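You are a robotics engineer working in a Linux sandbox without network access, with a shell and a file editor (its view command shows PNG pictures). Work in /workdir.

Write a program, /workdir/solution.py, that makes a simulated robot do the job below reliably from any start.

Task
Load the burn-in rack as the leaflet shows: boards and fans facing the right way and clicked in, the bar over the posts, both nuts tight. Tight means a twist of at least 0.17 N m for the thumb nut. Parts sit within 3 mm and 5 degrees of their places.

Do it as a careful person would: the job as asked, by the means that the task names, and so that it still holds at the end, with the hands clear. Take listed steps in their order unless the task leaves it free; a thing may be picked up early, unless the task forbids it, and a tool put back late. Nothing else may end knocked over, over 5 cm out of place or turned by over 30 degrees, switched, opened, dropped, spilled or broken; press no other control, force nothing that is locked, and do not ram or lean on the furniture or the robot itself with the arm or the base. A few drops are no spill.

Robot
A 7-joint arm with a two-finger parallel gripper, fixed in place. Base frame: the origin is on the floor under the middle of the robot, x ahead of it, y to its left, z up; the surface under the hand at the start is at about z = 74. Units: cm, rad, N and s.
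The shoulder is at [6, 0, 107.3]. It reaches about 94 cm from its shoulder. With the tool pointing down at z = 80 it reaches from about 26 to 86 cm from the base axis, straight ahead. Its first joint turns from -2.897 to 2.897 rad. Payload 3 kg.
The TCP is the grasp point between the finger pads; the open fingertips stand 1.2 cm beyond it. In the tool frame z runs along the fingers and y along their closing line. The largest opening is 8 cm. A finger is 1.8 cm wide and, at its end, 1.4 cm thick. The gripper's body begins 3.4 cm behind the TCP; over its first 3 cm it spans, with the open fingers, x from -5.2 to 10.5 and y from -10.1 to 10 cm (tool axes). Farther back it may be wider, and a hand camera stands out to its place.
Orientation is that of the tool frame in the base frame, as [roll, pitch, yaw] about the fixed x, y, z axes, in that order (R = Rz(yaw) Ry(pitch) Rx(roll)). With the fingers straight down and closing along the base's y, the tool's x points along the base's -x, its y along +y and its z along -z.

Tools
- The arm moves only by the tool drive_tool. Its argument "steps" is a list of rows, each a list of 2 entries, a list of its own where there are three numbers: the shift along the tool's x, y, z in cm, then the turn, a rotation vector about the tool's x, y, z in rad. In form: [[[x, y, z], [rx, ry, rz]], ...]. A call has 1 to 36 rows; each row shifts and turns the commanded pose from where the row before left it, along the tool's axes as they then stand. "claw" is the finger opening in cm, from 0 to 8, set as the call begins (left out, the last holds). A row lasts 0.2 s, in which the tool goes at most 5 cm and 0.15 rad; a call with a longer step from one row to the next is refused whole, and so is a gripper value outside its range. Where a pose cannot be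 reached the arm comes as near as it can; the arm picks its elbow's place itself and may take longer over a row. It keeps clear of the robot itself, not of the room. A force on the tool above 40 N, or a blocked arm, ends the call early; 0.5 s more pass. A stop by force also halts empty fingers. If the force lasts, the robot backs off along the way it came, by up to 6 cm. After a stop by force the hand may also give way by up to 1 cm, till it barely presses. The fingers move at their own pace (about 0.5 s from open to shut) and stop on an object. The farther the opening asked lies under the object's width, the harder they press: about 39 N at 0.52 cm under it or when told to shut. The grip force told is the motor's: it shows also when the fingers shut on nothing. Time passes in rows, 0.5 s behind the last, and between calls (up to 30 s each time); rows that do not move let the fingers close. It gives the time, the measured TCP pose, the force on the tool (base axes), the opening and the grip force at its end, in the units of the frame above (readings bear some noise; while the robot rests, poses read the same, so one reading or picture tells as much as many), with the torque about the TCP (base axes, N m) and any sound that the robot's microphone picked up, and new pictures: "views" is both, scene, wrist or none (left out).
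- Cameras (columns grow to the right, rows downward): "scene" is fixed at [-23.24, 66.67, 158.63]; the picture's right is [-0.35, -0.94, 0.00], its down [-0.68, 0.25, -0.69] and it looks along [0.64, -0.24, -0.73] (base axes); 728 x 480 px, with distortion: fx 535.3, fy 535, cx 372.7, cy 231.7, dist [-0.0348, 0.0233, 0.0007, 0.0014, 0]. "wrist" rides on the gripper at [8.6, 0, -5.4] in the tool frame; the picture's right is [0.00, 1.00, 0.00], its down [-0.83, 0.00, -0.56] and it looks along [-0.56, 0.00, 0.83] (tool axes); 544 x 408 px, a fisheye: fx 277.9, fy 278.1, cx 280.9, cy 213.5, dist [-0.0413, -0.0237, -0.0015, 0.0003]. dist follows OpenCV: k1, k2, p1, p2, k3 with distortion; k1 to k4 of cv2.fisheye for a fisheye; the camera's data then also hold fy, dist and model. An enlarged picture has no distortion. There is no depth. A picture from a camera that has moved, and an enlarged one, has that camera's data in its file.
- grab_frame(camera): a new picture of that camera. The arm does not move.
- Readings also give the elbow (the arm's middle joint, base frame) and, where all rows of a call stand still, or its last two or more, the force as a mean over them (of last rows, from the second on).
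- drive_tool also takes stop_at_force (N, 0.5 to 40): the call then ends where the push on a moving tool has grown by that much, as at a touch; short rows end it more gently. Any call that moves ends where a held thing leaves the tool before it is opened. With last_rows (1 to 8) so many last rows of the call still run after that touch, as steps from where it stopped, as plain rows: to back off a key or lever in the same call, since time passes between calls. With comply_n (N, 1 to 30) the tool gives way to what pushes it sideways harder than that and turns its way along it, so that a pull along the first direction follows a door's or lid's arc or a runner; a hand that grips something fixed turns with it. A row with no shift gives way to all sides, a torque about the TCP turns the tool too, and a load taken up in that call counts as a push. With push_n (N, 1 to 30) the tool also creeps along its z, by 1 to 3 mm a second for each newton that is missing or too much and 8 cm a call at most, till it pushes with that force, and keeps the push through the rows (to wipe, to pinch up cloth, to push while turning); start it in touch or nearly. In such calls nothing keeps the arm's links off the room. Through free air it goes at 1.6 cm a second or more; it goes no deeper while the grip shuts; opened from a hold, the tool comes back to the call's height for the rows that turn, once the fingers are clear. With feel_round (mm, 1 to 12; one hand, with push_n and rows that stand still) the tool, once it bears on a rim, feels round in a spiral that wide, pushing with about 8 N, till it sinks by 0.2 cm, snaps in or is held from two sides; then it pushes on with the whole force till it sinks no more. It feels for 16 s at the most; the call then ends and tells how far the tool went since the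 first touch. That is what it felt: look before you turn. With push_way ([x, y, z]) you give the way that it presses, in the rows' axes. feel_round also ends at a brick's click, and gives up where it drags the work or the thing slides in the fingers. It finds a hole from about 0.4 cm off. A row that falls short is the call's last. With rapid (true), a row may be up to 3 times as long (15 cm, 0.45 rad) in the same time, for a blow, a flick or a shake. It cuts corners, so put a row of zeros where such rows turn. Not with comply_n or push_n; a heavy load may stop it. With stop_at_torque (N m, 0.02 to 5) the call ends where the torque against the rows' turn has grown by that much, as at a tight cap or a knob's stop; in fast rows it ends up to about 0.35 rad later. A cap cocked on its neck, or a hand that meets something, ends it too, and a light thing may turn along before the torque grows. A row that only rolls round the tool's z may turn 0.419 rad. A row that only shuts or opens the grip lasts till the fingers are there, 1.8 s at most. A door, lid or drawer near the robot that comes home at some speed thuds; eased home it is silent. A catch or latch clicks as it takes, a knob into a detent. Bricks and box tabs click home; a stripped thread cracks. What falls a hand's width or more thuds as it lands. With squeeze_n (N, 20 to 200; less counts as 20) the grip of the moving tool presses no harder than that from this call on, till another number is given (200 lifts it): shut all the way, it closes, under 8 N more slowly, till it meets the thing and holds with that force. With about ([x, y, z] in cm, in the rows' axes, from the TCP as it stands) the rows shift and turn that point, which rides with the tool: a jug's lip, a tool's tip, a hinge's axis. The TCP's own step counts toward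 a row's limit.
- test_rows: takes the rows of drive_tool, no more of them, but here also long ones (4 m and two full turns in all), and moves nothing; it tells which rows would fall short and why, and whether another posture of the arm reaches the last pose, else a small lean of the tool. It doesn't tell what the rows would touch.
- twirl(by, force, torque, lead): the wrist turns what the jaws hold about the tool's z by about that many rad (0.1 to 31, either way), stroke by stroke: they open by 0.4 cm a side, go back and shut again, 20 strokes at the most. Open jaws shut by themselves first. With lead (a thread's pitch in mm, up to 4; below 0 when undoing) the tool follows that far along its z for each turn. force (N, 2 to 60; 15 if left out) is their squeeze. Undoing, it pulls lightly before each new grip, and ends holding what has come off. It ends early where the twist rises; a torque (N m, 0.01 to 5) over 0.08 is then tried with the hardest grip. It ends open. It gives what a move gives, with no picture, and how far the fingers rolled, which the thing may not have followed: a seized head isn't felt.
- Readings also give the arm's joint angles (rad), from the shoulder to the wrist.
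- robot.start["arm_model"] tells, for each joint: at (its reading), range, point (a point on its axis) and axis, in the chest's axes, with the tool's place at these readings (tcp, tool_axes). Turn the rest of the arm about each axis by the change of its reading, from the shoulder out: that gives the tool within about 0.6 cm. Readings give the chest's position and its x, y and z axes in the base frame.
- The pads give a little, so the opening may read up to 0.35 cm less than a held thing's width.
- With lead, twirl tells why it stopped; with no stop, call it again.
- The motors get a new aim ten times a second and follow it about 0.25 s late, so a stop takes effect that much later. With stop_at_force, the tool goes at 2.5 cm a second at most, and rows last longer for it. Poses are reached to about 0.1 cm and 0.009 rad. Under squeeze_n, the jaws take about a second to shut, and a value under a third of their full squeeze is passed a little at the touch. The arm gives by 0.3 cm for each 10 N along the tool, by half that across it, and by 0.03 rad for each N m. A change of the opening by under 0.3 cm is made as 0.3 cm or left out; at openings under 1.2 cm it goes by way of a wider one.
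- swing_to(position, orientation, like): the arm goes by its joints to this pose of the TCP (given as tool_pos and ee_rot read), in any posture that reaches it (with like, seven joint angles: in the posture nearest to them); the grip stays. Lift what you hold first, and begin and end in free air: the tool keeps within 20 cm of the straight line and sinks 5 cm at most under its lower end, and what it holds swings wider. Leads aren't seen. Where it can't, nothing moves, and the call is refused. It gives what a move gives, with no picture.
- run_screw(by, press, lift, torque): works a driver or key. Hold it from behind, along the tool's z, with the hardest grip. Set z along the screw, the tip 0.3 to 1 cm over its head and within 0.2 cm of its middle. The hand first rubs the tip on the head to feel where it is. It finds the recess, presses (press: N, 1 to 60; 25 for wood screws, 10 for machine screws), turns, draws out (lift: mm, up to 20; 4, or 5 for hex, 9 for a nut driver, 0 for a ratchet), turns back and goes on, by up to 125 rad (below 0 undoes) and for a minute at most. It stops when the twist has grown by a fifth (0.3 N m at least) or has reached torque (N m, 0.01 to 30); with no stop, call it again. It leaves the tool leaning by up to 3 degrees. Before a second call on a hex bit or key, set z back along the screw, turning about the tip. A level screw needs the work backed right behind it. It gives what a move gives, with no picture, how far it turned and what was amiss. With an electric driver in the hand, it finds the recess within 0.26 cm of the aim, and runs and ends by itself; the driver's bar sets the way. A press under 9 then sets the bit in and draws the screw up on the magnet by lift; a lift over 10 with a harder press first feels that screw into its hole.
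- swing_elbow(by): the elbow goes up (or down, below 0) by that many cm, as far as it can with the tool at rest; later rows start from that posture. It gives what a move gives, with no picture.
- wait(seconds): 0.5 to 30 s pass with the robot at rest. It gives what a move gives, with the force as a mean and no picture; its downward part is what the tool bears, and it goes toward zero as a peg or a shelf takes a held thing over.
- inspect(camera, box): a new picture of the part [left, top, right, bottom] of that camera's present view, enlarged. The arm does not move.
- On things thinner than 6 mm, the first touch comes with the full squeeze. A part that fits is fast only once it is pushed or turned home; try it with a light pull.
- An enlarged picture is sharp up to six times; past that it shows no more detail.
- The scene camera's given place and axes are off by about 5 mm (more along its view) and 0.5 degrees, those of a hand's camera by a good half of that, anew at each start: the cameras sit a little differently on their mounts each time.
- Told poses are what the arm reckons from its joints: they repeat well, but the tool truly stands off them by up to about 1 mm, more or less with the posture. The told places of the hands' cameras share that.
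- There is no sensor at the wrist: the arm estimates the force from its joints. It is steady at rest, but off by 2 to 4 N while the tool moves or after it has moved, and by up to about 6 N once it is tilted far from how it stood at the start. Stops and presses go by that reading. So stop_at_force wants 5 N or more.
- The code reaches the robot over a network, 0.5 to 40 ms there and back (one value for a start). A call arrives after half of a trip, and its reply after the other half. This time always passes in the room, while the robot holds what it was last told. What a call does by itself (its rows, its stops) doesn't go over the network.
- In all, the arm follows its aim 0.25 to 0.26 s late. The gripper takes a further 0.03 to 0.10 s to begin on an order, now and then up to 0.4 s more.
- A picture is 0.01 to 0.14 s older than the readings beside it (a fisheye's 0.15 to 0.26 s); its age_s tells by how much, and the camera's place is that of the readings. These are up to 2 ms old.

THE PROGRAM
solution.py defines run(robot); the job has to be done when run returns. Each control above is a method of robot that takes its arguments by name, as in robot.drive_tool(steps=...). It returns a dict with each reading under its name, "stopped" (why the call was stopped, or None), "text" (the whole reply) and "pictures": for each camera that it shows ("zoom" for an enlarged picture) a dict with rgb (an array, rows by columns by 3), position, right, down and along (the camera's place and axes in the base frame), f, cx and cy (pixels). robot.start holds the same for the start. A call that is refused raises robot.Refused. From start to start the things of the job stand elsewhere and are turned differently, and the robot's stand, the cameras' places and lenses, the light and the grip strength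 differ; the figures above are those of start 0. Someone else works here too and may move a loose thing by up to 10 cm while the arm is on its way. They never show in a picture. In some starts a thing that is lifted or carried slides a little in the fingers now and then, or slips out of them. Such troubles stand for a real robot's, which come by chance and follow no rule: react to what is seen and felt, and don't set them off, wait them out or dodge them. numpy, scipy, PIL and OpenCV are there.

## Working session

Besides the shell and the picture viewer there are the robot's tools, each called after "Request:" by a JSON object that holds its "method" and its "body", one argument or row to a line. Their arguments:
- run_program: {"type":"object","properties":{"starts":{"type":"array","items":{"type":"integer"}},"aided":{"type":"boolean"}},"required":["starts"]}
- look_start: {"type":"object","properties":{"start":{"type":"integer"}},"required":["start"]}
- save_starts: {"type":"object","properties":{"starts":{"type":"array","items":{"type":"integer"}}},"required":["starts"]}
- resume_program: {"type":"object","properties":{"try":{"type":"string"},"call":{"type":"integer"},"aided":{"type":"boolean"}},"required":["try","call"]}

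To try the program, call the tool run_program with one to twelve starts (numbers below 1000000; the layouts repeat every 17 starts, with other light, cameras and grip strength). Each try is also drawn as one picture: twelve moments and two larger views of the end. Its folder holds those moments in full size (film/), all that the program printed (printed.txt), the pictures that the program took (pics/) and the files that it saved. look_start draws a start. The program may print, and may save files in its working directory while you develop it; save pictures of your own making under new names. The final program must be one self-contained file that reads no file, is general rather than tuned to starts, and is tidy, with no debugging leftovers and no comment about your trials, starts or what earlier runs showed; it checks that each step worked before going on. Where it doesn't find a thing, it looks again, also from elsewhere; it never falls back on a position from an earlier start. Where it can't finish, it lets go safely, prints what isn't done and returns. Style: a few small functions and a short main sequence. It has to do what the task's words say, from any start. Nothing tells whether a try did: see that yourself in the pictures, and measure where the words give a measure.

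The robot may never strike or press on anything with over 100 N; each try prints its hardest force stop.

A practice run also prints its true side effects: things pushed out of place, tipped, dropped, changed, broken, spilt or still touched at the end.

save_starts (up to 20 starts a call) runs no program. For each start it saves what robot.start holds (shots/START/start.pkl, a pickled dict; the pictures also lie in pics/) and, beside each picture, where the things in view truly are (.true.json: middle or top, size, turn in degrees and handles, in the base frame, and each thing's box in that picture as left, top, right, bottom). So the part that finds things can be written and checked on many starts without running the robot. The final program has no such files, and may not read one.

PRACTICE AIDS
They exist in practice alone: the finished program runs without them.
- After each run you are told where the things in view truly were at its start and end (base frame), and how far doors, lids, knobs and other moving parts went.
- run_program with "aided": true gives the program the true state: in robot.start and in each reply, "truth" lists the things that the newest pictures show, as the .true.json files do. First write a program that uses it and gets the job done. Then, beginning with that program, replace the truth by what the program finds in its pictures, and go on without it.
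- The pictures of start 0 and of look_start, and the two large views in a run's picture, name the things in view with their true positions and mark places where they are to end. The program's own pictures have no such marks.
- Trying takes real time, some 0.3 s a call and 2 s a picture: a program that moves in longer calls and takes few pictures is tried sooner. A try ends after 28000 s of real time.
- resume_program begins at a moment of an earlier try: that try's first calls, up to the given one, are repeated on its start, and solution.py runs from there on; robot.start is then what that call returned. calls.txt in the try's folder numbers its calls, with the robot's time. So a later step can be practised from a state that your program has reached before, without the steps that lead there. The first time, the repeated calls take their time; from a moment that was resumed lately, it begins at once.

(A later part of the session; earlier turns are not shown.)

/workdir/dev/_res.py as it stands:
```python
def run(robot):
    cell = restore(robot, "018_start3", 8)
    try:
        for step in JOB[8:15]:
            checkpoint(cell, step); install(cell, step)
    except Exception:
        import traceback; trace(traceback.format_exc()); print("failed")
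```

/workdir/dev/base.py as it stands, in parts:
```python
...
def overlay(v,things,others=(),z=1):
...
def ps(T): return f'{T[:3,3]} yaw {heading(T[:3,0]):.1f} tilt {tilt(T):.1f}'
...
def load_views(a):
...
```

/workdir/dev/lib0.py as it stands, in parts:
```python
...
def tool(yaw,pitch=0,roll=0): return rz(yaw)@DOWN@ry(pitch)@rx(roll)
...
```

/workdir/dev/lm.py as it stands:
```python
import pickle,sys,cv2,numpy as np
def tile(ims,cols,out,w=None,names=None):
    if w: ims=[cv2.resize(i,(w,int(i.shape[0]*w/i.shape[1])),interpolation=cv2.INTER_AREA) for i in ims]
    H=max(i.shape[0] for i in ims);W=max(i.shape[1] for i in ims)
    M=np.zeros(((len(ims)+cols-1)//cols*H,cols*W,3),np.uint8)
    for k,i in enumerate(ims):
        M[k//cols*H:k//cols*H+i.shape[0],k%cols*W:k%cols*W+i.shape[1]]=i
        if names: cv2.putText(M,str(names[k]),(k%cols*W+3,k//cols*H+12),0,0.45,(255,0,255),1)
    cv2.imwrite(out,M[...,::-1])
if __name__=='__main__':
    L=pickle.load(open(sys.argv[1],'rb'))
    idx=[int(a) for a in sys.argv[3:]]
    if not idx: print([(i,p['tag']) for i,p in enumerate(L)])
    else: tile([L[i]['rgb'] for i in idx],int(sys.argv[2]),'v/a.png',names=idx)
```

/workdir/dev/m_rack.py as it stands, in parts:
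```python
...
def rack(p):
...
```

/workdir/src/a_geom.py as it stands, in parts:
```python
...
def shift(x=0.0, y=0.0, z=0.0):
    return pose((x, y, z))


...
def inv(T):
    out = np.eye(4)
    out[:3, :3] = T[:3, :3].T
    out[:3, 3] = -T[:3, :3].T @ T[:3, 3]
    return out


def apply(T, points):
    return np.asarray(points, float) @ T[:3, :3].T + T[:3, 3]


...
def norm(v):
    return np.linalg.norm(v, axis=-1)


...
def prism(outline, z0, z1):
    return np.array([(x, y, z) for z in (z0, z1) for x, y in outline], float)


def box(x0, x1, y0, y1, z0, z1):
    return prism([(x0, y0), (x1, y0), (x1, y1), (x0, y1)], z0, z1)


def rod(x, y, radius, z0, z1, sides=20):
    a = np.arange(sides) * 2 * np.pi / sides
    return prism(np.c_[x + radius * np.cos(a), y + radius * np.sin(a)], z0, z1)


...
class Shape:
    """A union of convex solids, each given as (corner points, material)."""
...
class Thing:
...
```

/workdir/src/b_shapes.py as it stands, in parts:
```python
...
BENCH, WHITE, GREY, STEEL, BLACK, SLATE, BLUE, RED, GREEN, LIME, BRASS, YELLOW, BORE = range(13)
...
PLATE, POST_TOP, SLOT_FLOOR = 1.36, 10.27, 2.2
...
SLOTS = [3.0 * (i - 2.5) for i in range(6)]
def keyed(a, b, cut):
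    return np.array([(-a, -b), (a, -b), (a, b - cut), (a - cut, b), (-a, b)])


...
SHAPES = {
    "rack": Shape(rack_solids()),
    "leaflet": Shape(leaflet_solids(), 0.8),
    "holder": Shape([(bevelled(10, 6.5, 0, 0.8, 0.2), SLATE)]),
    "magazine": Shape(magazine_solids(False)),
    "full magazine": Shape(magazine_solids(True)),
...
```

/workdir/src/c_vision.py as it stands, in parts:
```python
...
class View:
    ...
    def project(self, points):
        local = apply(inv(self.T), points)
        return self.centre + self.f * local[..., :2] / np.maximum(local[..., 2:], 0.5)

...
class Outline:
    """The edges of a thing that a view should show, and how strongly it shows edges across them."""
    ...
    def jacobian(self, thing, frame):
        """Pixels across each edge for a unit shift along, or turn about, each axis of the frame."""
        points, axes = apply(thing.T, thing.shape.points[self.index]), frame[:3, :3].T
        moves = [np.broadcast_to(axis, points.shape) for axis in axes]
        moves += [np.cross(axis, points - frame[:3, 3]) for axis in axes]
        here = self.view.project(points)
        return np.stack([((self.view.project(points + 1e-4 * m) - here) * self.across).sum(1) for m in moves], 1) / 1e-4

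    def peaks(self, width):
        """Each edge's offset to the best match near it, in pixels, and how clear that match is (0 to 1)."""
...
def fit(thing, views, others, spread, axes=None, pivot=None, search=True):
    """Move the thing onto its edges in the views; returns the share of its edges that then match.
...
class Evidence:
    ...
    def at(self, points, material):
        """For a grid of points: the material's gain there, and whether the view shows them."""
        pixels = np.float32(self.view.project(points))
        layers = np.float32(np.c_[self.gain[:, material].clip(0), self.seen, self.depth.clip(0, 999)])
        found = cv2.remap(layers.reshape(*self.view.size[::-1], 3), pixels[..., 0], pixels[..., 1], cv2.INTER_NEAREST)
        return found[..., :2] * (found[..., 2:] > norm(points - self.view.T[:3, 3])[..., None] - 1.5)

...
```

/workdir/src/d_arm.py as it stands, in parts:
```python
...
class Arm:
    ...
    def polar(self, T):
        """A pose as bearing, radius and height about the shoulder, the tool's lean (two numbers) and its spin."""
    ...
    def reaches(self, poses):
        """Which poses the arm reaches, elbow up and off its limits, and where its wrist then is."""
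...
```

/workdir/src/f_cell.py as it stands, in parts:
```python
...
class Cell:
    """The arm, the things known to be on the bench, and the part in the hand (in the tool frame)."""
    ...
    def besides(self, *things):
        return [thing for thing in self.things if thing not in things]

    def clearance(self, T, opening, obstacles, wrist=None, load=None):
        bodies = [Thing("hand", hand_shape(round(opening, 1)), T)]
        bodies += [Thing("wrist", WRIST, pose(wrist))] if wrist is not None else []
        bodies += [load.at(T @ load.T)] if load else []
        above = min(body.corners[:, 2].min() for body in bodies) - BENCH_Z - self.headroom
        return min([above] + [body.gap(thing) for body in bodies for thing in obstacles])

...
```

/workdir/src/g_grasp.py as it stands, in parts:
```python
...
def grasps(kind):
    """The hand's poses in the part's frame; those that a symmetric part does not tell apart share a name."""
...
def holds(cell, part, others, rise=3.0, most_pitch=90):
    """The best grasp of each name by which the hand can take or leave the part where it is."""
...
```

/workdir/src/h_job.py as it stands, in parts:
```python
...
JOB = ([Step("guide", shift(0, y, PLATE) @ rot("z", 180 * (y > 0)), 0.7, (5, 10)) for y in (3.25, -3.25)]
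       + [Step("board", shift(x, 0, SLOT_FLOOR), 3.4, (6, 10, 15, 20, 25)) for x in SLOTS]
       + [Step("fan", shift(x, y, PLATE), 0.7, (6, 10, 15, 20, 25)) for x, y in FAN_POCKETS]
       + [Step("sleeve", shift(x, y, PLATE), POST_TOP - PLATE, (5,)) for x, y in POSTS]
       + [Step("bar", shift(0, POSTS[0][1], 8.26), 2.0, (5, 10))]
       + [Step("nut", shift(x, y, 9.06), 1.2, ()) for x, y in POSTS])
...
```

View /workdir/runs/019_start3/film.png

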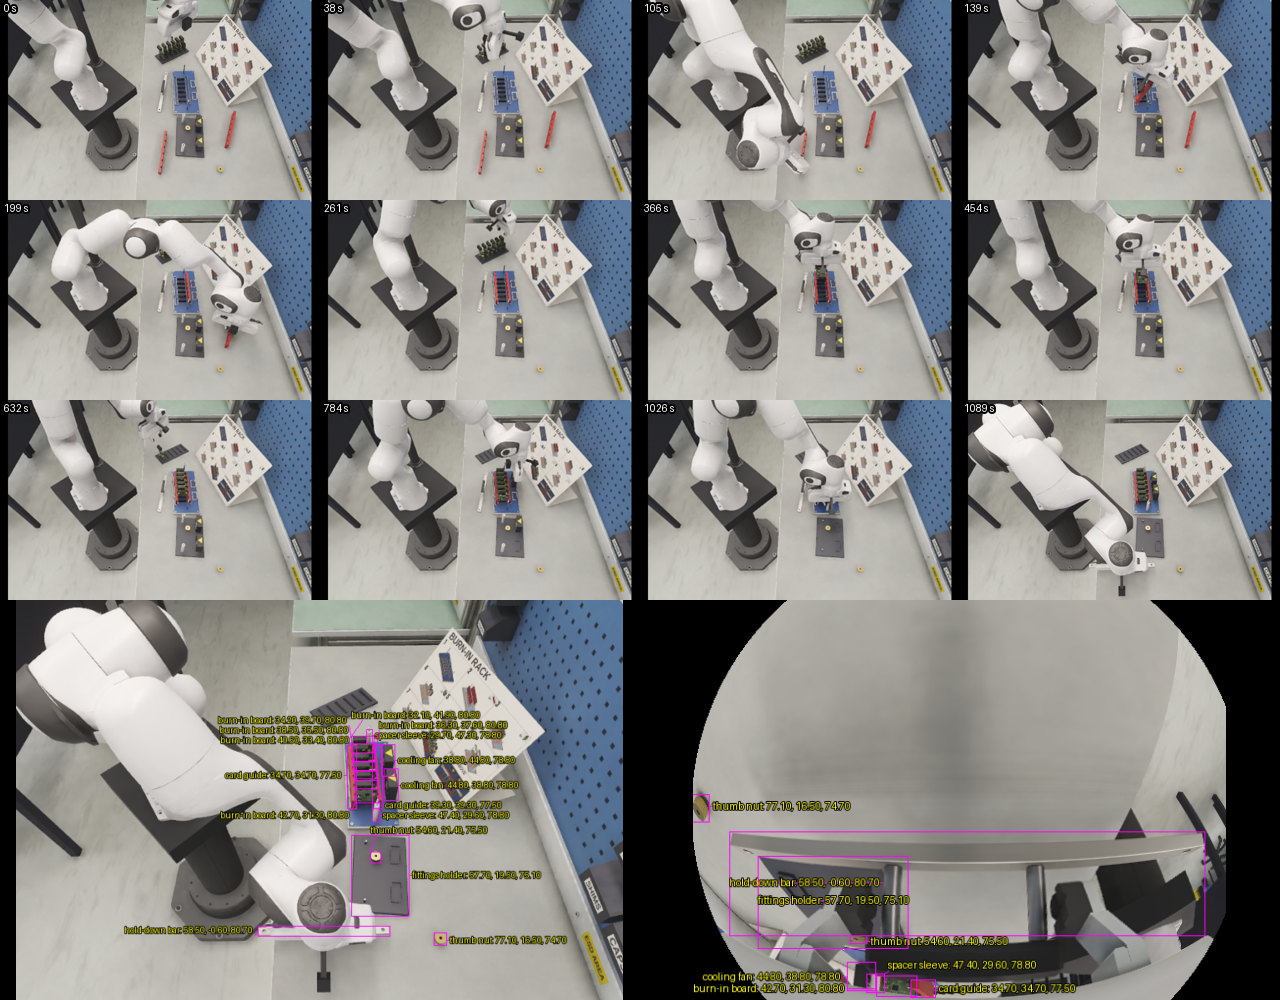

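```bash
cd /workdir && cat > dev/fv.py <<'EOF'
exec(open('/workdir/dev/base.py').read())
# fv.py run zoom idx...: refit the load and the rack in these views and draw
V=load_views(sys.argv[1]); ims=[]
for i in map(int,sys.argv[3:]):
    v=V[i]; held=v.load; rack=v.things[0]; T0=held.T
    s=fit(held,[v],v.things,[.15,.05,.15,.4,1.5,1],v.tool,v.tool[:3,3]); R0=rack.T
    r=fit(rack,[v],v.things[1:]+[held],[0.1, 0.1, 0.05, 0.1, 0.1, 0.2],pivot=held.middle)
    print(i,v.rgb.shape,round(s,2),round(r,2),(inv(T0)@held.T)[:3,3],(inv(R0)@rack.T)[:3,3])
    ims.append(overlay(v,[held,rack],v.things[1:],z=float(sys.argv[2])))
tile(ims,len(ims),'v/a.png')
EOF
python dev/fv.py 019_start3 1.25 8 19
python - <<'EOF'
exec(open('/workdir/dev/base.py').read())
d=pickle.load(open('/workdir/runs/019_start3/cp12.pkl','rb'))
class R: start=d['start']
cell=Cell(R); cell.things=[Thing(k,SHAPES[k],T) for k,T,_ in d['things']]; cell.rack=cell.things[0]; cell.headroom=0
bar=[t for t in cell.things if t.kind=='bar'][0]; o=cell.besides(bar)
print(ps(bar.T)); print(sorted(holds(cell,bar,o))); print(sorted(holds(cell,bar.at(cell.rack.T@JOB[12].seat),o,4,25)))
for g in grasps('bar'):
    if g.pitch==0:
        T=bar.T@g.T; print(g.name, cell.arm.polar(T), cell.arm.reaches([T,T@shift(z=-5)])[0], [(t.kind,round(cell.clearance(T,2.1,[t]),2)) for t in o if cell.clearance(T,2.1,[t])<1])
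EOF
```

```text
8 (544, 544, 3) 0.64 0.54 [0.02 0.02 0.07] [-0.02  0.01  0.04]
19 (544, 544, 3) 0.59 0.36 [-0.02  0.13 -0.07] [-0.01  0.05  0.01]
[29.35 29.93 74.15] yaw 125.8 tilt 0.5
[(1, 1, 35)]
[(0, -1, -25), (0, -1, -15), (0, -1, -7), (0, -1, 0), (0, -1, 7), (0, -1, 15), (0, -1, 25), (0, 1, -25), (0, 1, -15), (0, 1, -7), (0, 1, 0), (0, 1, 7), (0, 1, 15), (0, 1, 25)]
(0, -1, 0) [  52.1    37.97  -28.35   -0.01    0.   -106.34] [ True  True] [('board', np.float32(-1.72)), ('board', np.float32(-1.86)), ('board', np.float32(0.73))]
(0, -1, 0) [ 52.1   37.97 -28.35  -0.01   0.    73.66] [ True  True] [('board', np.float32(-1.72)), ('board', np.float32(-1.86)), ('board', np.float32(0.73))]
(0, 1, 0) [ 52.1   37.97 -28.35  -0.01   0.    73.66] [ True  True] [('board', np.float32(-1.72)), ('board', np.float32(-1.86)), ('board', np.float32(0.73))]
(0, 1, 0) [  52.1    37.97  -28.35   -0.01    0.   -106.34] [ True  True] [('board', np.float32(-1.72)), ('board', np.float32(-1.86)), ('board', np.float32(0.73))]
```

View /workdir/v/a.png

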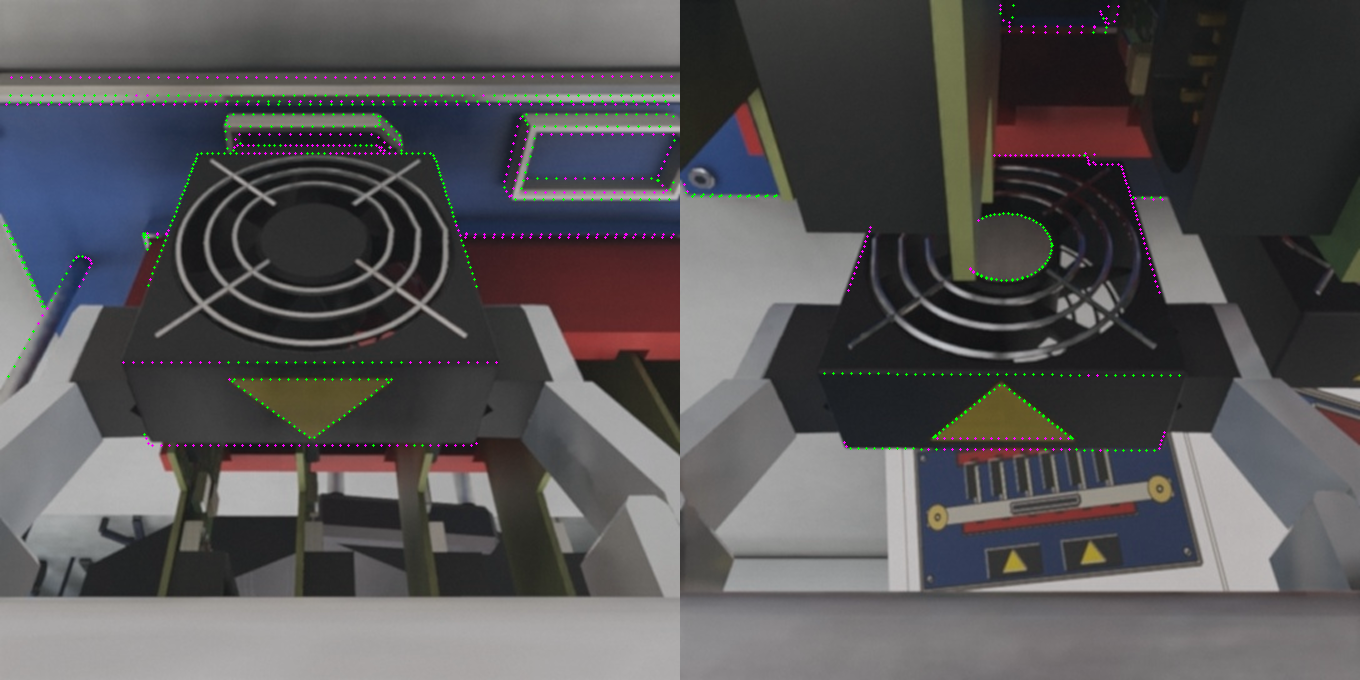

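```bash
cd /workdir && cat > dev/pm2.py <<'EOF'
exec(open('/workdir/dev/base.py').read())
def refine(kind, build, P, obs, sig=0.05, iters=4, spacing=0.15, spread=(.15,.15,.15,1,1,1)):
    """obs: list of groups [(T, [views], others)], one pose a group."""
    names=list(P); p=np.array([P[n] for n in names],float); p0=p.copy()
    sp=np.r_[spread[:3],np.radians(spread[3:])]
    for it in range(iters):
        shape=Shape(build(**dict(zip(names,p))),spacing); D=[]
        for k in range(len(p)):
            q=p.copy(); q[k]+=1e-3; c=np.vstack([s for s,_ in build(**dict(zip(names,q)))]); D.append((c-shape.corners)/1e-3)
        H=np.diag(np.ones(len(p))/sig**2); g=-(p-p0)/sig**2; shares=[]
        for o in obs:
            t=Thing(kind,shape,o[0]); s=fit(t,o[1],o[2],list(spread),search=it==0); o[0]=t.T; shares.append(s)
            if s<0.45: continue
            A=[];B=[];r=[];w=[]
            for v in o[1]:
                ol=Outline(v,t,o[2],0.2)
                if len(ol.index)<5: continue
                off,cl=ol.peaks(2.5); F=np.eye(4); F[:3,3]=t.middle; A.append(ol.jacobian(t,F))
                e=shape.ends[ol.index]; sh=shape.share[ol.index]; pts=shape.points[ol.index]; here=v.project(apply(t.T,pts))
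                B.append(np.stack([((v.project(apply(t.T,pts+1e-3*(d[e[:,0]]*(1-sh)+d[e[:,1]]*sh)))-here)*ol.across).sum(1)/1e-3 for d in D],1))
                r.append(off); w.append(0.2*ol.weight*cl/(1+(off/2.0)**2)**2)
            A,B,r,w=np.vstack(A),np.vstack(B),np.concatenate(r),np.concatenate(w)
            AA=np.linalg.inv(A.T@(w[:,None]*A)+np.diag(sp**-2.)); AB=A.T@(w[:,None]*B)
            H+=B.T@(w[:,None]*B)-AB.T@AA@AB; g+=B.T@(w*r)-AB.T@AA@(A.T@(w*r))
        p=p+np.linalg.solve(H,g); print(it,'share',round(np.mean(shares),3),len(obs),flush=True)
    print({n:(round(float(a),3),round(float(b),3)) for n,a,b in zip(names,p,np.sqrt(np.diag(np.linalg.inv(H))))})
    return p
def groups(kind,runs):
    obs=[]
    for run in runs:
        V=load_views(run)
        for i,v in enumerate(V):
            if v.load is not None and v.load.kind==kind: obs.append([v.load.T,[v],v.things]); continue
            for t in v.things:
                if t.kind==kind and norm(v.project(t.middle)/v.size-.5)<.2 and v.f*t.shape.radius/norm(t.middle-v.T[:3,3])>110: obs.append([t.T,[v],[x for x in v.things if x is not t]])
    return obs
EOF
cat > dev/m_fan.py <<'EOF'
exec(open('/workdir/dev/pm2.py').read())
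def build(y,z1,fx,fy,z0f,ay0,ay1,ax,az,hr,hy,hz):
    return [(box(-3, 3, -y, y, 0.75, z1), BLACK), (prism(keyed(fx, fy, 0.5), z0f, 0.75), BLACK),
            (prism([(0, ay0), (ax, ay1), (-ax, ay1)], z1, az), YELLOW), (rod(0, hz, hr, -hy, -1.1)[:, [0, 2, 1]], GREY)]
obs=groups('fan',['018_start3','018_start4','018_start6','019_start3'])
refine('fan',build,dict(y=1.24,z1=6.75,fx=2.2,fy=1,z0f=0,ay0=-1,ay1=.8,ax=1.3,az=6.8,hr=1,hy=1.27,hz=3.75),obs,iters=5)
EOF
cat > dev/m_rack2.py <<'EOF'
exec(open('/workdir/dev/pm2.py').read())
def build(gx,gy0,gy1,gz,gzb,bx,by0,by1,ro,ri,rx,rz,pa,pb,pia,pib,pz,py,px,pc,pic,sy,sx,sr,st,tr,tz):
    solids = [(box(-gx, gx, gy0, gy1, gzb, gz), GREY), (box(-bx, bx, by0, by1, gz, PLATE), BLUE)]
    for y in (-3.25, 3.25):
        for rim in ((-rx, rx, y - ro, y - ri), (-rx, rx, y + ri, y + ro), (-rx, -rx+.14, y - ro, y + ro), (rx-.14, rx, y - ro, y + ro)):
            solids.append((box(*rim, rz-.01, rz), WHITE))
    for x in (-sx,sx): solids += [(rod(x, sy, sr, PLATE, st, 16), STEEL), (rod(x, sy, tr, tz - 0.01, tz, 12), WHITE)]
    for at in ((-px,py),(px,py)):
        outer, inner = keyed(pa, pb, pc) + at, keyed(pia, pib, pic) + at
        solids += [(prism([outer[i - 1], outer[i], inner[i], inner[i - 1]], PLATE, pz), WHITE) for i in range(5)]
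    for x in SLOTS:
        jaw = ((0.39, PLATE), (0.39, 2.46), (0.09, SLOT_FLOOR), (0.09, PLATE))
        solids += [(np.array([(x + s * a, y, z) for y in (-2.2, 2.2) for a, z in jaw]), BLACK) for s in (-1, 1)]
        solids.append((box(x - 0.09, x + 0.09, -2, 2, PLATE, SLOT_FLOOR), BRASS))
    return solids
obs=[]
for run in ['018_start4','018_start6','019_start3']:
    for v in load_views(run):
        if v.load is not None and norm((v.tool[:3,3]-v.things[0].middle)[:2])<15: obs.append([v.things[0].T,[v],v.things[1:]+[v.load]])
refine('rack',build,dict(gx=14.8,gy0=-4.8,gy1=8.6,gz=1.2,gzb=0,bx=14.6,by0=-4.6,by1=8.4,ro=.84,ri=.7,rx=9.74,rz=2.07,pa=2.48,pb=1.28,pia=2.23,pib=1.03,pz=2.06,py=6.8,px=4.2,pc=.66,pic=.51,sy=2.1,sx=12.5,sr=.295,st=10.15,tr=.2,tz=10.27),obs[::2],spacing=.3,iters=4,spread=(.1,.1,.1,.15,.15,.2))
EOF
export OMP_NUM_THREADS=1; python dev/m_fan.py > /tmp/o1 & python dev/m_rack2.py; wait; cat /tmp/o1
python - <<'EOF'
exec(open('/workdir/dev/base.py').read())
V=load_views('019_start3'); v=V[8]; V4=load_views('018_start4'); w=V4[95]
a=cv2.resize(v.rgb[40:200,150:544],None,fx=3,fy=3,interpolation=cv2.INTER_CUBIC); b=cv2.resize(w.rgb[180:270,0:197],None,fx=6,fy=6,interpolation=cv2.INTER_CUBIC)
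cv2.imwrite('v/a.png',np.uint8(255*(np.vstack([a,b])/255.)**.7)[...,::-1])
EOF
```

```text
0 share 0.657 43
1 share 0.701 43
2 share 0.702 43
3 share 0.694 43
{'gx': (14.794, 0.028), 'gy0': (-4.835, 0.01), 'gy1': (8.531, 0.011), 'gz': (1.13, 0.016), 'gzb': (-0.142, 0.04), 'bx': (14.593, 0.015), 'by0': (-4.598, 0.013), 'by1': (8.374, 0.007), 'ro': (0.823, 0.004), 'ri': (0.686, 0.005), 'rx': (9.757, 0.009), 'rz': (2.055, 0.015), 'pa': (2.472, 0.006), 'pb': (1.266, 0.005), 'pia': (2.29, 0.007), 'pib': (1.097, 0.005), 'pz': (2.073, 0.01), 'py': (6.811, 0.006), 'px': (4.2, 0.005), 'pc': (0.662, 0.014), 'pic': (0.539, 0.017), 'sy': (2.109, 0.012), 'sx': (12.499, 0.013), 'sr': (0.277, 0.007), 'st': (10.175, 0.025), 'tr': (0.205, 0.014), 'tz': (10.252, 0.022)}
0 share 0.812 81
1 share 0.84 81
2 share 0.846 81
3 share 0.85 81
4 share 0.827 81
{'y': (1.238, 0.002), 'z1': (6.71, 0.009), 'fx': (2.226, 0.015), 'fy': (0.984, 0.028), 'z0f': (0.013, 0.041), 'ay0': (-1.008, 0.004), 'ay1': (0.815, 0.002), 'ax': (1.314, 0.003), 'az': (6.742, 0.009), 'hr': (0.985, 0.004), 'hy': (1.263, 0.008), 'hz': (3.825, 0.016)}
```

View /workdir/v/a.png

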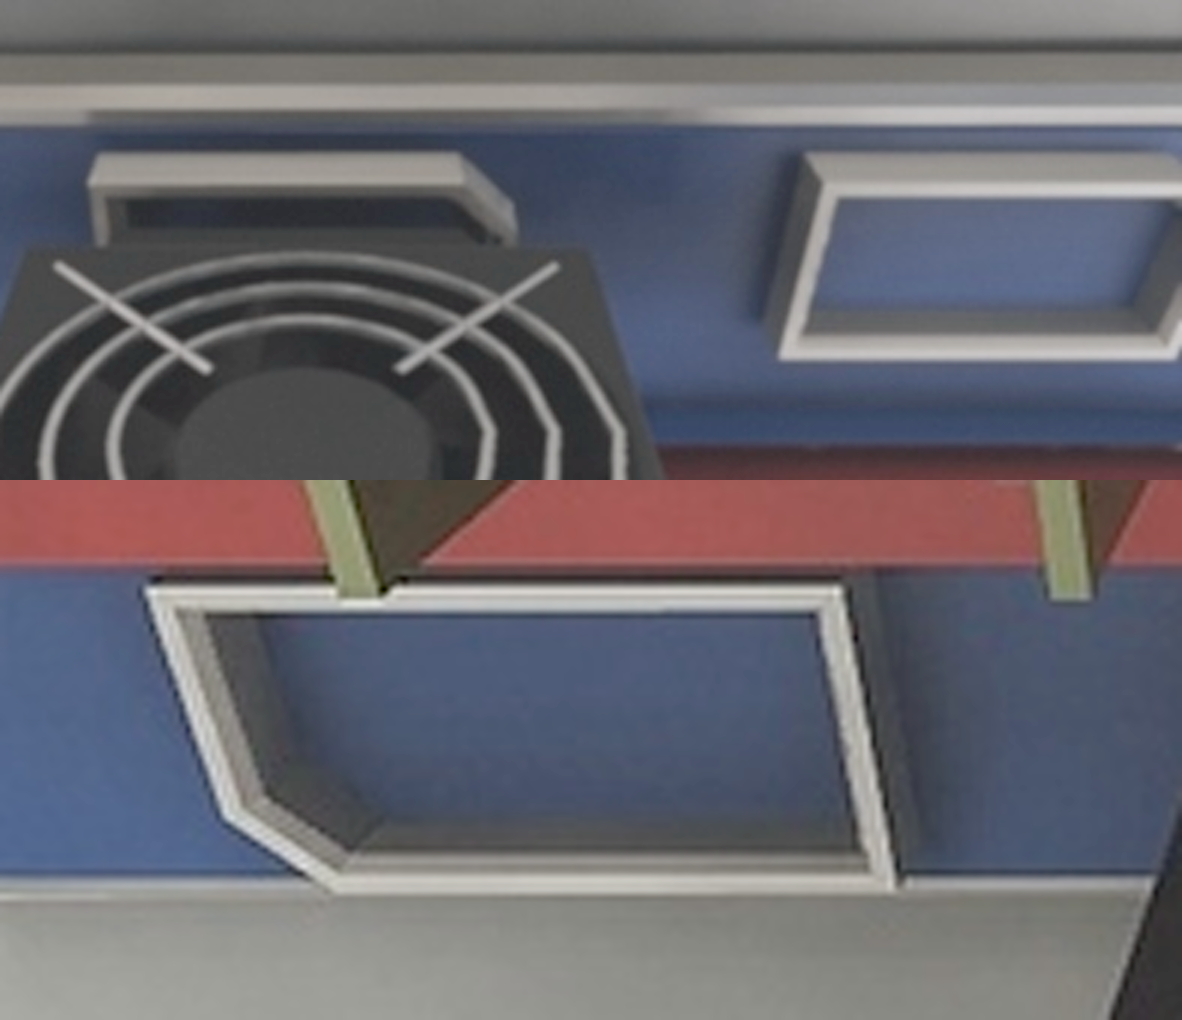

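```bash
cd /workdir && ls . src dev && cat build.sh res.sh && wc -l src/*.py && cat src/a_geom.py src/b_shapes.py
```

```text
.:
__pycache__
build.sh
dev
mont.py
pics
res.sh
runs
shots
show.py
solution.py
src
start0
v

dev:
_res.py
a_old.py
base.py
c_old.py
cmp.py
col.pkl
e1.py
e2.py
e3.py
e4.py
e5.py
e6.py
e7.py
e8.py
e9.py
fv.py
hook.py
lg.sh
lib0.py
lm.py
m_fan.py
m_parts.py
m_rack.py
m_rack2.py
ortho.py
pm.py
pm2.py
rack.pkl
racks.pkl
racks2.pkl
sv.py
t1.py
t10.py
t2.py
t3.py
t4.py
t5.py
t6.py
t7.py
t8.py
t9.py

src:
a_geom.py
b_shapes.py
c_vision.py
d_arm.py
e_world.py
f_cell.py
g_grasp.py
h_job.py
#!/bin/bash
# usage: build.sh [extra files]
cd /workdir; cat src/[a-y]_*.py "$@" > solution.py; python -m pyflakes solution.py 2>/dev/null; python -m py_compile solution.py; wc -l solution.py
#!/bin/bash
# res.sh run first [last]: builds a solution that goes on from a checkpoint; prints the call to resume at
cat > /workdir/dev/_res.py <<EOT
def run(robot):
    cell = restore(robot, "$1", $2)
    try:
        for step in JOB[$2:${3:-15}]:
            checkpoint(cell, step); install(cell, step)
    except Exception:
        import traceback; trace(traceback.format_exc()); print("failed")
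EOT
cd /workdir; ./build.sh dev/hook.py dev/_res.py; python -c "import pickle; print('call', pickle.load(open('runs/$1/cp$2.pkl','rb'))['n'])"
  149 src/a_geom.py
  127 src/b_shapes.py
  265 src/c_vision.py
  141 src/d_arm.py
  136 src/e_world.py
  170 src/f_cell.py
  111 src/g_grasp.py
  237 src/h_job.py
 1336 total
from collections import namedtuple
from functools import cached_property, lru_cache
from itertools import product

import cv2
import numpy as np
from scipy.optimize import least_squares
from scipy.spatial import ConvexHull
from scipy.spatial.transform import Rotation


# ------------------------------------------------------------------ poses (4 x 4 matrices, cm)

def pose(p=(0, 0, 0), turn=(0, 0, 0)):
    T = np.eye(4)
    T[:3, :3] = Rotation.from_rotvec(turn).as_matrix()
    T[:3, 3] = p
    return T


def shift(x=0.0, y=0.0, z=0.0):
    return pose((x, y, z))


def rot(axis, degrees):
    return pose(turn=np.radians(degrees) * np.eye(3)["xyz".index(axis)])


def inv(T):
    out = np.eye(4)
    out[:3, :3] = T[:3, :3].T
    out[:3, 3] = -T[:3, :3].T @ T[:3, 3]
    return out


def apply(T, points):
    return np.asarray(points, float) @ T[:3, :3].T + T[:3, 3]


def rotvec(T):
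    return Rotation.from_matrix(T[:3, :3]).as_rotvec()


def norm(v):
    return np.linalg.norm(v, axis=-1)


def heading(v):
    return np.degrees(np.arctan2(v[1], v[0]))


def tilt(T):
    return np.degrees(np.arccos(np.clip(T[2, 2], -1, 1)))


# ------------------------------------------------------------------ shapes made of convex solids

def prism(outline, z0, z1):
    return np.array([(x, y, z) for z in (z0, z1) for x, y in outline], float)


def box(x0, x1, y0, y1, z0, z1):
    return prism([(x0, y0), (x1, y0), (x1, y1), (x0, y1)], z0, z1)


def rod(x, y, radius, z0, z1, sides=20):
    a = np.arange(sides) * 2 * np.pi / sides
    return prism(np.c_[x + radius * np.cos(a), y + radius * np.sin(a)], z0, z1)


def bevelled(x, y, z0, z1, bevel):
    return np.vstack([box(-x, x, bevel - y, y - bevel, z0 + bevel, z1 - bevel),
                      box(bevel - x, x - bevel, -y, y, z0 + bevel, z1 - bevel),
                      box(bevel - x, x - bevel, bevel - y, y - bevel, z0, z1)])


class Shape:
    """A union of convex solids, each given as (corner points, material)."""

    def __init__(self, solids, spacing=0.3):
        self.solids = solids
        self.corners = np.vstack([points for points, _ in solids])
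        self.low, self.high = self.corners.min(0), self.corners.max(0)
        self.middle = (self.low + self.high) / 2
        self.radius = norm(self.corners - self.middle).max()
        planes, materials, edges, self.first, base = [], [], [], [], 0
        for points, material in solids:
            hull = ConvexHull(points)
            faces = hull.equations[np.unique(hull.equations.round(4) + 0.0, axis=0, return_index=True)[1]]
            self.first.append(len(planes))
            planes += list(faces)
            materials += [material] * len(faces)
            for i, corners in enumerate(hull.simplices):
                for k, j in enumerate(hull.neighbors[i]):
                    if j > i and hull.equations[i, :3] @ hull.equations[j, :3] < 0.9999:
                        edges.append((*(np.delete(corners, k) + base), *hull.equations[i, :3], *hull.equations[j, :3]))
            base += len(points)
        self.planes, self.materials = np.float32(planes), np.array(materials)
        edges = np.array(edges)
        ends = edges[:, :2].astype(int)
        counts = np.ceil(norm(self.corners[ends[:, 1]] - self.corners[ends[:, 0]]) / spacing).astype(int)
        self.ends = np.repeat(ends, counts, 0)
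        self.share = np.concatenate([(np.arange(n) + 0.5) / n for n in counts])[:, None]
        a, b = self.corners[self.ends[:, 0]], self.corners[self.ends[:, 1]]
        self.points, self.tangents = a + self.share * (b - a), (b - a) / norm(b - a)[:, None]
        self.sides = np.repeat(edges[:, 2:], counts, 0).reshape(-1, 2, 3)

    def cast(self, origin, rays):
        """For each ray: how far it runs to the shape (inf if it misses), and the face it meets."""
        slope = np.float32(rays) @ self.planes[:, :3].T
        with np.errstate(divide="ignore", invalid="ignore"):
            t = np.float32(-(self.planes[:, :3] @ origin + self.planes[:, 3])) / slope
        entering = np.where(slope < 0, t, -np.inf)
        enter = np.maximum.reduceat(entering, self.first, 1)
        leave = np.minimum.reduceat(np.where(slope >= 0, t, np.inf), self.first, 1)
        depth = np.where((enter < leave) & (enter > 0), enter, np.inf).min(1)
        return depth, (entering == depth[:, None]).argmax(1)

    def distance(self, points):
        """A lower bound of each point's distance to the shape; below 0 inside it."""
        heights = np.float32(points) @ self.planes[:, :3].T + self.planes[:, 3]
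        return np.maximum.reduceat(heights, self.first, 1).min(1)


class Thing:
    def __init__(self, kind, shape, T):
        self.kind, self.shape, self.T = kind, shape, T

    @property
    def middle(self):
        return apply(self.T, self.shape.middle)

    @property
    def corners(self):
        return apply(self.T, self.shape.corners)

    def at(self, T):
        return Thing(self.kind, self.shape, T)

    def gap(self, other):
        """About how far two things are apart (at most 2); below 0 where they overlap."""
        least, mine, its = 2.0, self.corners, other.corners
        if (mine.min(0) < its.max(0) + least).all() and (its.min(0) < mine.max(0) + least).all():
            for a, b in ((self, other), (other, self)):
                points = apply(inv(b.T) @ a.T, a.shape.points)
                points = points[((points > b.shape.low - least) & (points < b.shape.high + least)).all(1)]
                if len(points):
                    least = min(least, b.shape.distance(points).min())
        return least


# ------------------------------------------------------------------ the parts

BENCH, WHITE, GREY, STEEL, BLACK, SLATE, BLUE, RED, GREEN, LIME, BRASS, YELLOW, BORE = range(13)
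COLOURS = np.array([(168, 168, 168), (196, 194, 190), (184, 183, 182), (105, 112, 130), (52, 52, 55), (76, 76, 85),
                    (62, 90, 142), (152, 62, 60), (78, 90, 56), (150, 158, 108), (172, 150, 92), (206, 194, 76),
                    (78, 76, 72)])
GLOSS = np.array([0, 0, 0.1, 0.2, 0.12, 0.05, 0, 0, 0.25, 0, 0.2, 0, 0], np.float32)

PLATE, POST_TOP, SLOT_FLOOR = 1.36, 10.27, 2.2
POSTS = [(-12.5, 2.1), (12.5, 2.1)]
FAN_POCKETS = [(-4.2, 6.8), (4.2, 6.8)]
SLOTS = [3.0 * (i - 2.5) for i in range(6)]


def keyed(a, b, cut):
    return np.array([(-a, -b), (a, -b), (a, b - cut), (a - cut, b), (-a, b)])


def rack_solids():
    """x runs along the rack, y toward the fans; the origin is on the bench, amid the board slots."""
    solids = [(box(-14.8, 14.8, -4.8, 8.6, 0, 1.2), GREY), (box(-14.6, 14.6, -4.6, 8.4, 1.2, PLATE), BLUE)]
    for y in (-3.25, 3.25):
        for rim in ((-9.74, 9.74, y - 0.84, y - 0.7), (-9.74, 9.74, y + 0.7, y + 0.84),
                    (-9.74, -9.6, y - 0.84, y + 0.84), (9.6, 9.74, y - 0.84, y + 0.84)):
            solids.append((box(*rim, 2.06, 2.07), WHITE))
    for x, y in POSTS:
        solids += [(rod(x, y, 0.295, PLATE, POST_TOP - 0.12, 16), STEEL),
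                   (rod(x, y, 0.2, POST_TOP - 0.01, POST_TOP, 12), WHITE)]
    for at in FAN_POCKETS:
        outer, inner = keyed(2.48, 1.28, 0.66) + at, keyed(2.23, 1.03, 0.51) + at
        solids += [(prism([outer[i - 1], outer[i], inner[i], inner[i - 1]], PLATE, 2.06), WHITE) for i in range(5)]
    for x in SLOTS:
        jaw = ((0.39, PLATE), (0.39, 2.46), (0.09, SLOT_FLOOR), (0.09, PLATE))
        solids += [(np.array([(x + s * a, y, z) for y in (-2.2, 2.2) for a, z in jaw]), BLACK) for s in (-1, 1)]
        solids.append((box(x - 0.09, x + 0.09, -2, 2, PLATE, SLOT_FLOOR), BRASS))
    return solids


def guide_solids():
    """The grooves face +y."""
    solids = [(box(-9.5, 9.5, -0.59, 0.15, 0, 4.2), RED)]
    for i in range(7):
        tooth = [(x, y, z) for y in (0.15, 0.59) for z, half in ((0, 0.11), (3.55, 0.11), (4.2, 0.41))
                 for x in (SLOTS[i - 1] + half if i else -9.5, SLOTS[i] - half if i < 6 else 9.5)]
        solids.append((np.array(tooth), RED))
    return solids


def board_solids():
    """The components face +x; the tab with the connector is on the -y side."""
    return [(box(-0.08, 0.08, -2.9, 2.9, 0, 5.99), GREEN), (box(-0.08, 0.08, -2.9, 1, 5.99, 9.19), GREEN),
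            (box(-0.08, 0.08, 1, 2.9, 5.99, 6), LIME), (box(-0.08, 0.08, -2.9, 1, 9.19, 9.2), LIME),
            (box(0.08, 1.28, -2.7, 0.8, 7.2, 8.9), BLACK)]


def fan_solids():
    """The arrow points to -y, where the hub's label is."""
    return [(box(-2.99, 2.99, -1.24, 1.24, 0.75, 6.75), BLACK), (prism(keyed(2.2, 1, 0.5), 0, 0.75), BLACK),
            (prism([(0, -1), (1.3, 0.8), (-1.3, 0.8)], 6.75, 6.76), YELLOW),
            (rod(0, 3.75, 1, -1.25, -1.24)[:, [0, 2, 1]], GREY)]


def bar_solids():
    solids = [(box(-13.75, 13.75, -0.78, 0.78, 0, 0.8), GREY), (bevelled(4, 0.6, 4, 5.6, 0.3), SLATE)]
    for x, _ in POSTS:
        solids += [(rod(x, 0, 0.4, -0.003, 0.803, 16), BORE), (rod(np.sign(x) * 2.9, 0, 0.3, 0.8, 4, 16), GREY)]
    return solids


def leaflet_solids():
    """A leaning sheet with its darkest pictures."""
    lean = shift(y=-9.6, z=0.14) @ rot("x", 63)
    solids = [(box(-21, 21, 0, 29.7, -0.3, 0), WHITE), (box(7.7, 19.9, 1.9, 7.3, 0, 0.01), BLUE),
              (prism([(-18.6, 22.7), (-10.9, 18.9), (-7.9, 21), (-15.5, 24.9)], 0, 0.01), BLUE),
              (prism([(-3, 23), (1, 20.8), (2.3, 22.4), (-1.7, 24.5)], 0, 0.01), RED),
              (prism([(-4.9, 5), (2.7, 1.2), (5.4, 3.3), (3, 6), (-2.7, 8.2)], 0, 0.01), SLATE)]
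    return [(apply(lean, points), material) for points, material in solids]


MAGAZINE_SLOTS = [shift(x=7.83 - 3.3 * i, z=0.8) @ rot("y", 4) for i in range(6)]


def magazine_solids(loaded):
    solids = [(bevelled(10.5, 4.5, 0, 0.8, 0.2), SLATE)]
    for slot in MAGAZINE_SLOTS:
        solids.append((box(-0.35, 0.35, -3.2, 3.2, 0.8, 1.4) + (slot[0, 3], 0, 0), BLACK))
        solids += [(apply(slot, points), material) for points, material in board_solids() if loaded]
    return solids


SHAPES = {
    "rack": Shape(rack_solids()),
    "leaflet": Shape(leaflet_solids(), 0.8),
    "holder": Shape([(bevelled(10, 6.5, 0, 0.8, 0.2), SLATE)]),
    "magazine": Shape(magazine_solids(False)),
    "full magazine": Shape(magazine_solids(True)),
    "guide": Shape(guide_solids(), 0.2),
    "board": Shape(board_solids(), 0.15),
    "fan": Shape(fan_solids(), 0.15),
    "sleeve": Shape([(rod(0, 0, 0.7, 0, 6.9, 32), WHITE), (rod(0, 0, 0.35, -0.003, 6.903), BORE)], 0.15),
    "bar": Shape(bar_solids(), 0.2),
    "nut": Shape([(rod(0, 0, 1.21, 0.5, 1.5, 32), BRASS), (rod(0, 0, 0.7, 0, 0.5), BRASS),
                  (rod(0, 0, 0.31, -0.003, 1.503), BLACK)], 0.12),
}
WRIST = Shape([(bevelled(7, 7, -7, 7, 3.5), WHITE)], 1)


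@lru_cache(None)
def hand_shape(opening):
    """The gripper in the tool frame: fingers, body, camera, the box behind it and the last link."""
    solids = []
    for side in (-1, 1):
        shank = np.vstack([box(-0.95, 0.95, 0.6, 1.6, -0.6, -0.5), box(-1.05, 1.05, 1.3, 2.65, -3.4, -2.2)])
        solids += [((points + (0, opening / 2, 0)) * (1, side, 1), BLACK)
                   for points in (box(-0.9, 0.9, 0, 1.4, -0.75, 1.2), shank)]
    solids += [(np.vstack([box(-2.1, 2.1, -10.1, 10.1, -3.5, -3.4), box(-3.2, 3.2, -10.5, 10.5, -12, -10)]), WHITE),
               (box(7.3, 11.4, -1.4, 1.4, -8.6, -4.4), BLACK), (box(3, 8, -0.7, 0.7, -11, -6.5), BLACK),
               (box(-5.3, -3, -1.6, 1.6, -10.6, -5.2), BLACK), (rod(0, 0, 6, -28, -12, 10), WHITE)]
    return Shape(solids, 0.5)


@lru_cache(None)
def blind_shape(opening):
    """What the gripper hides from its own camera."""
    return Shape([solid for i, solid in enumerate(hand_shape(opening).solids) if i < 5], 5)
```

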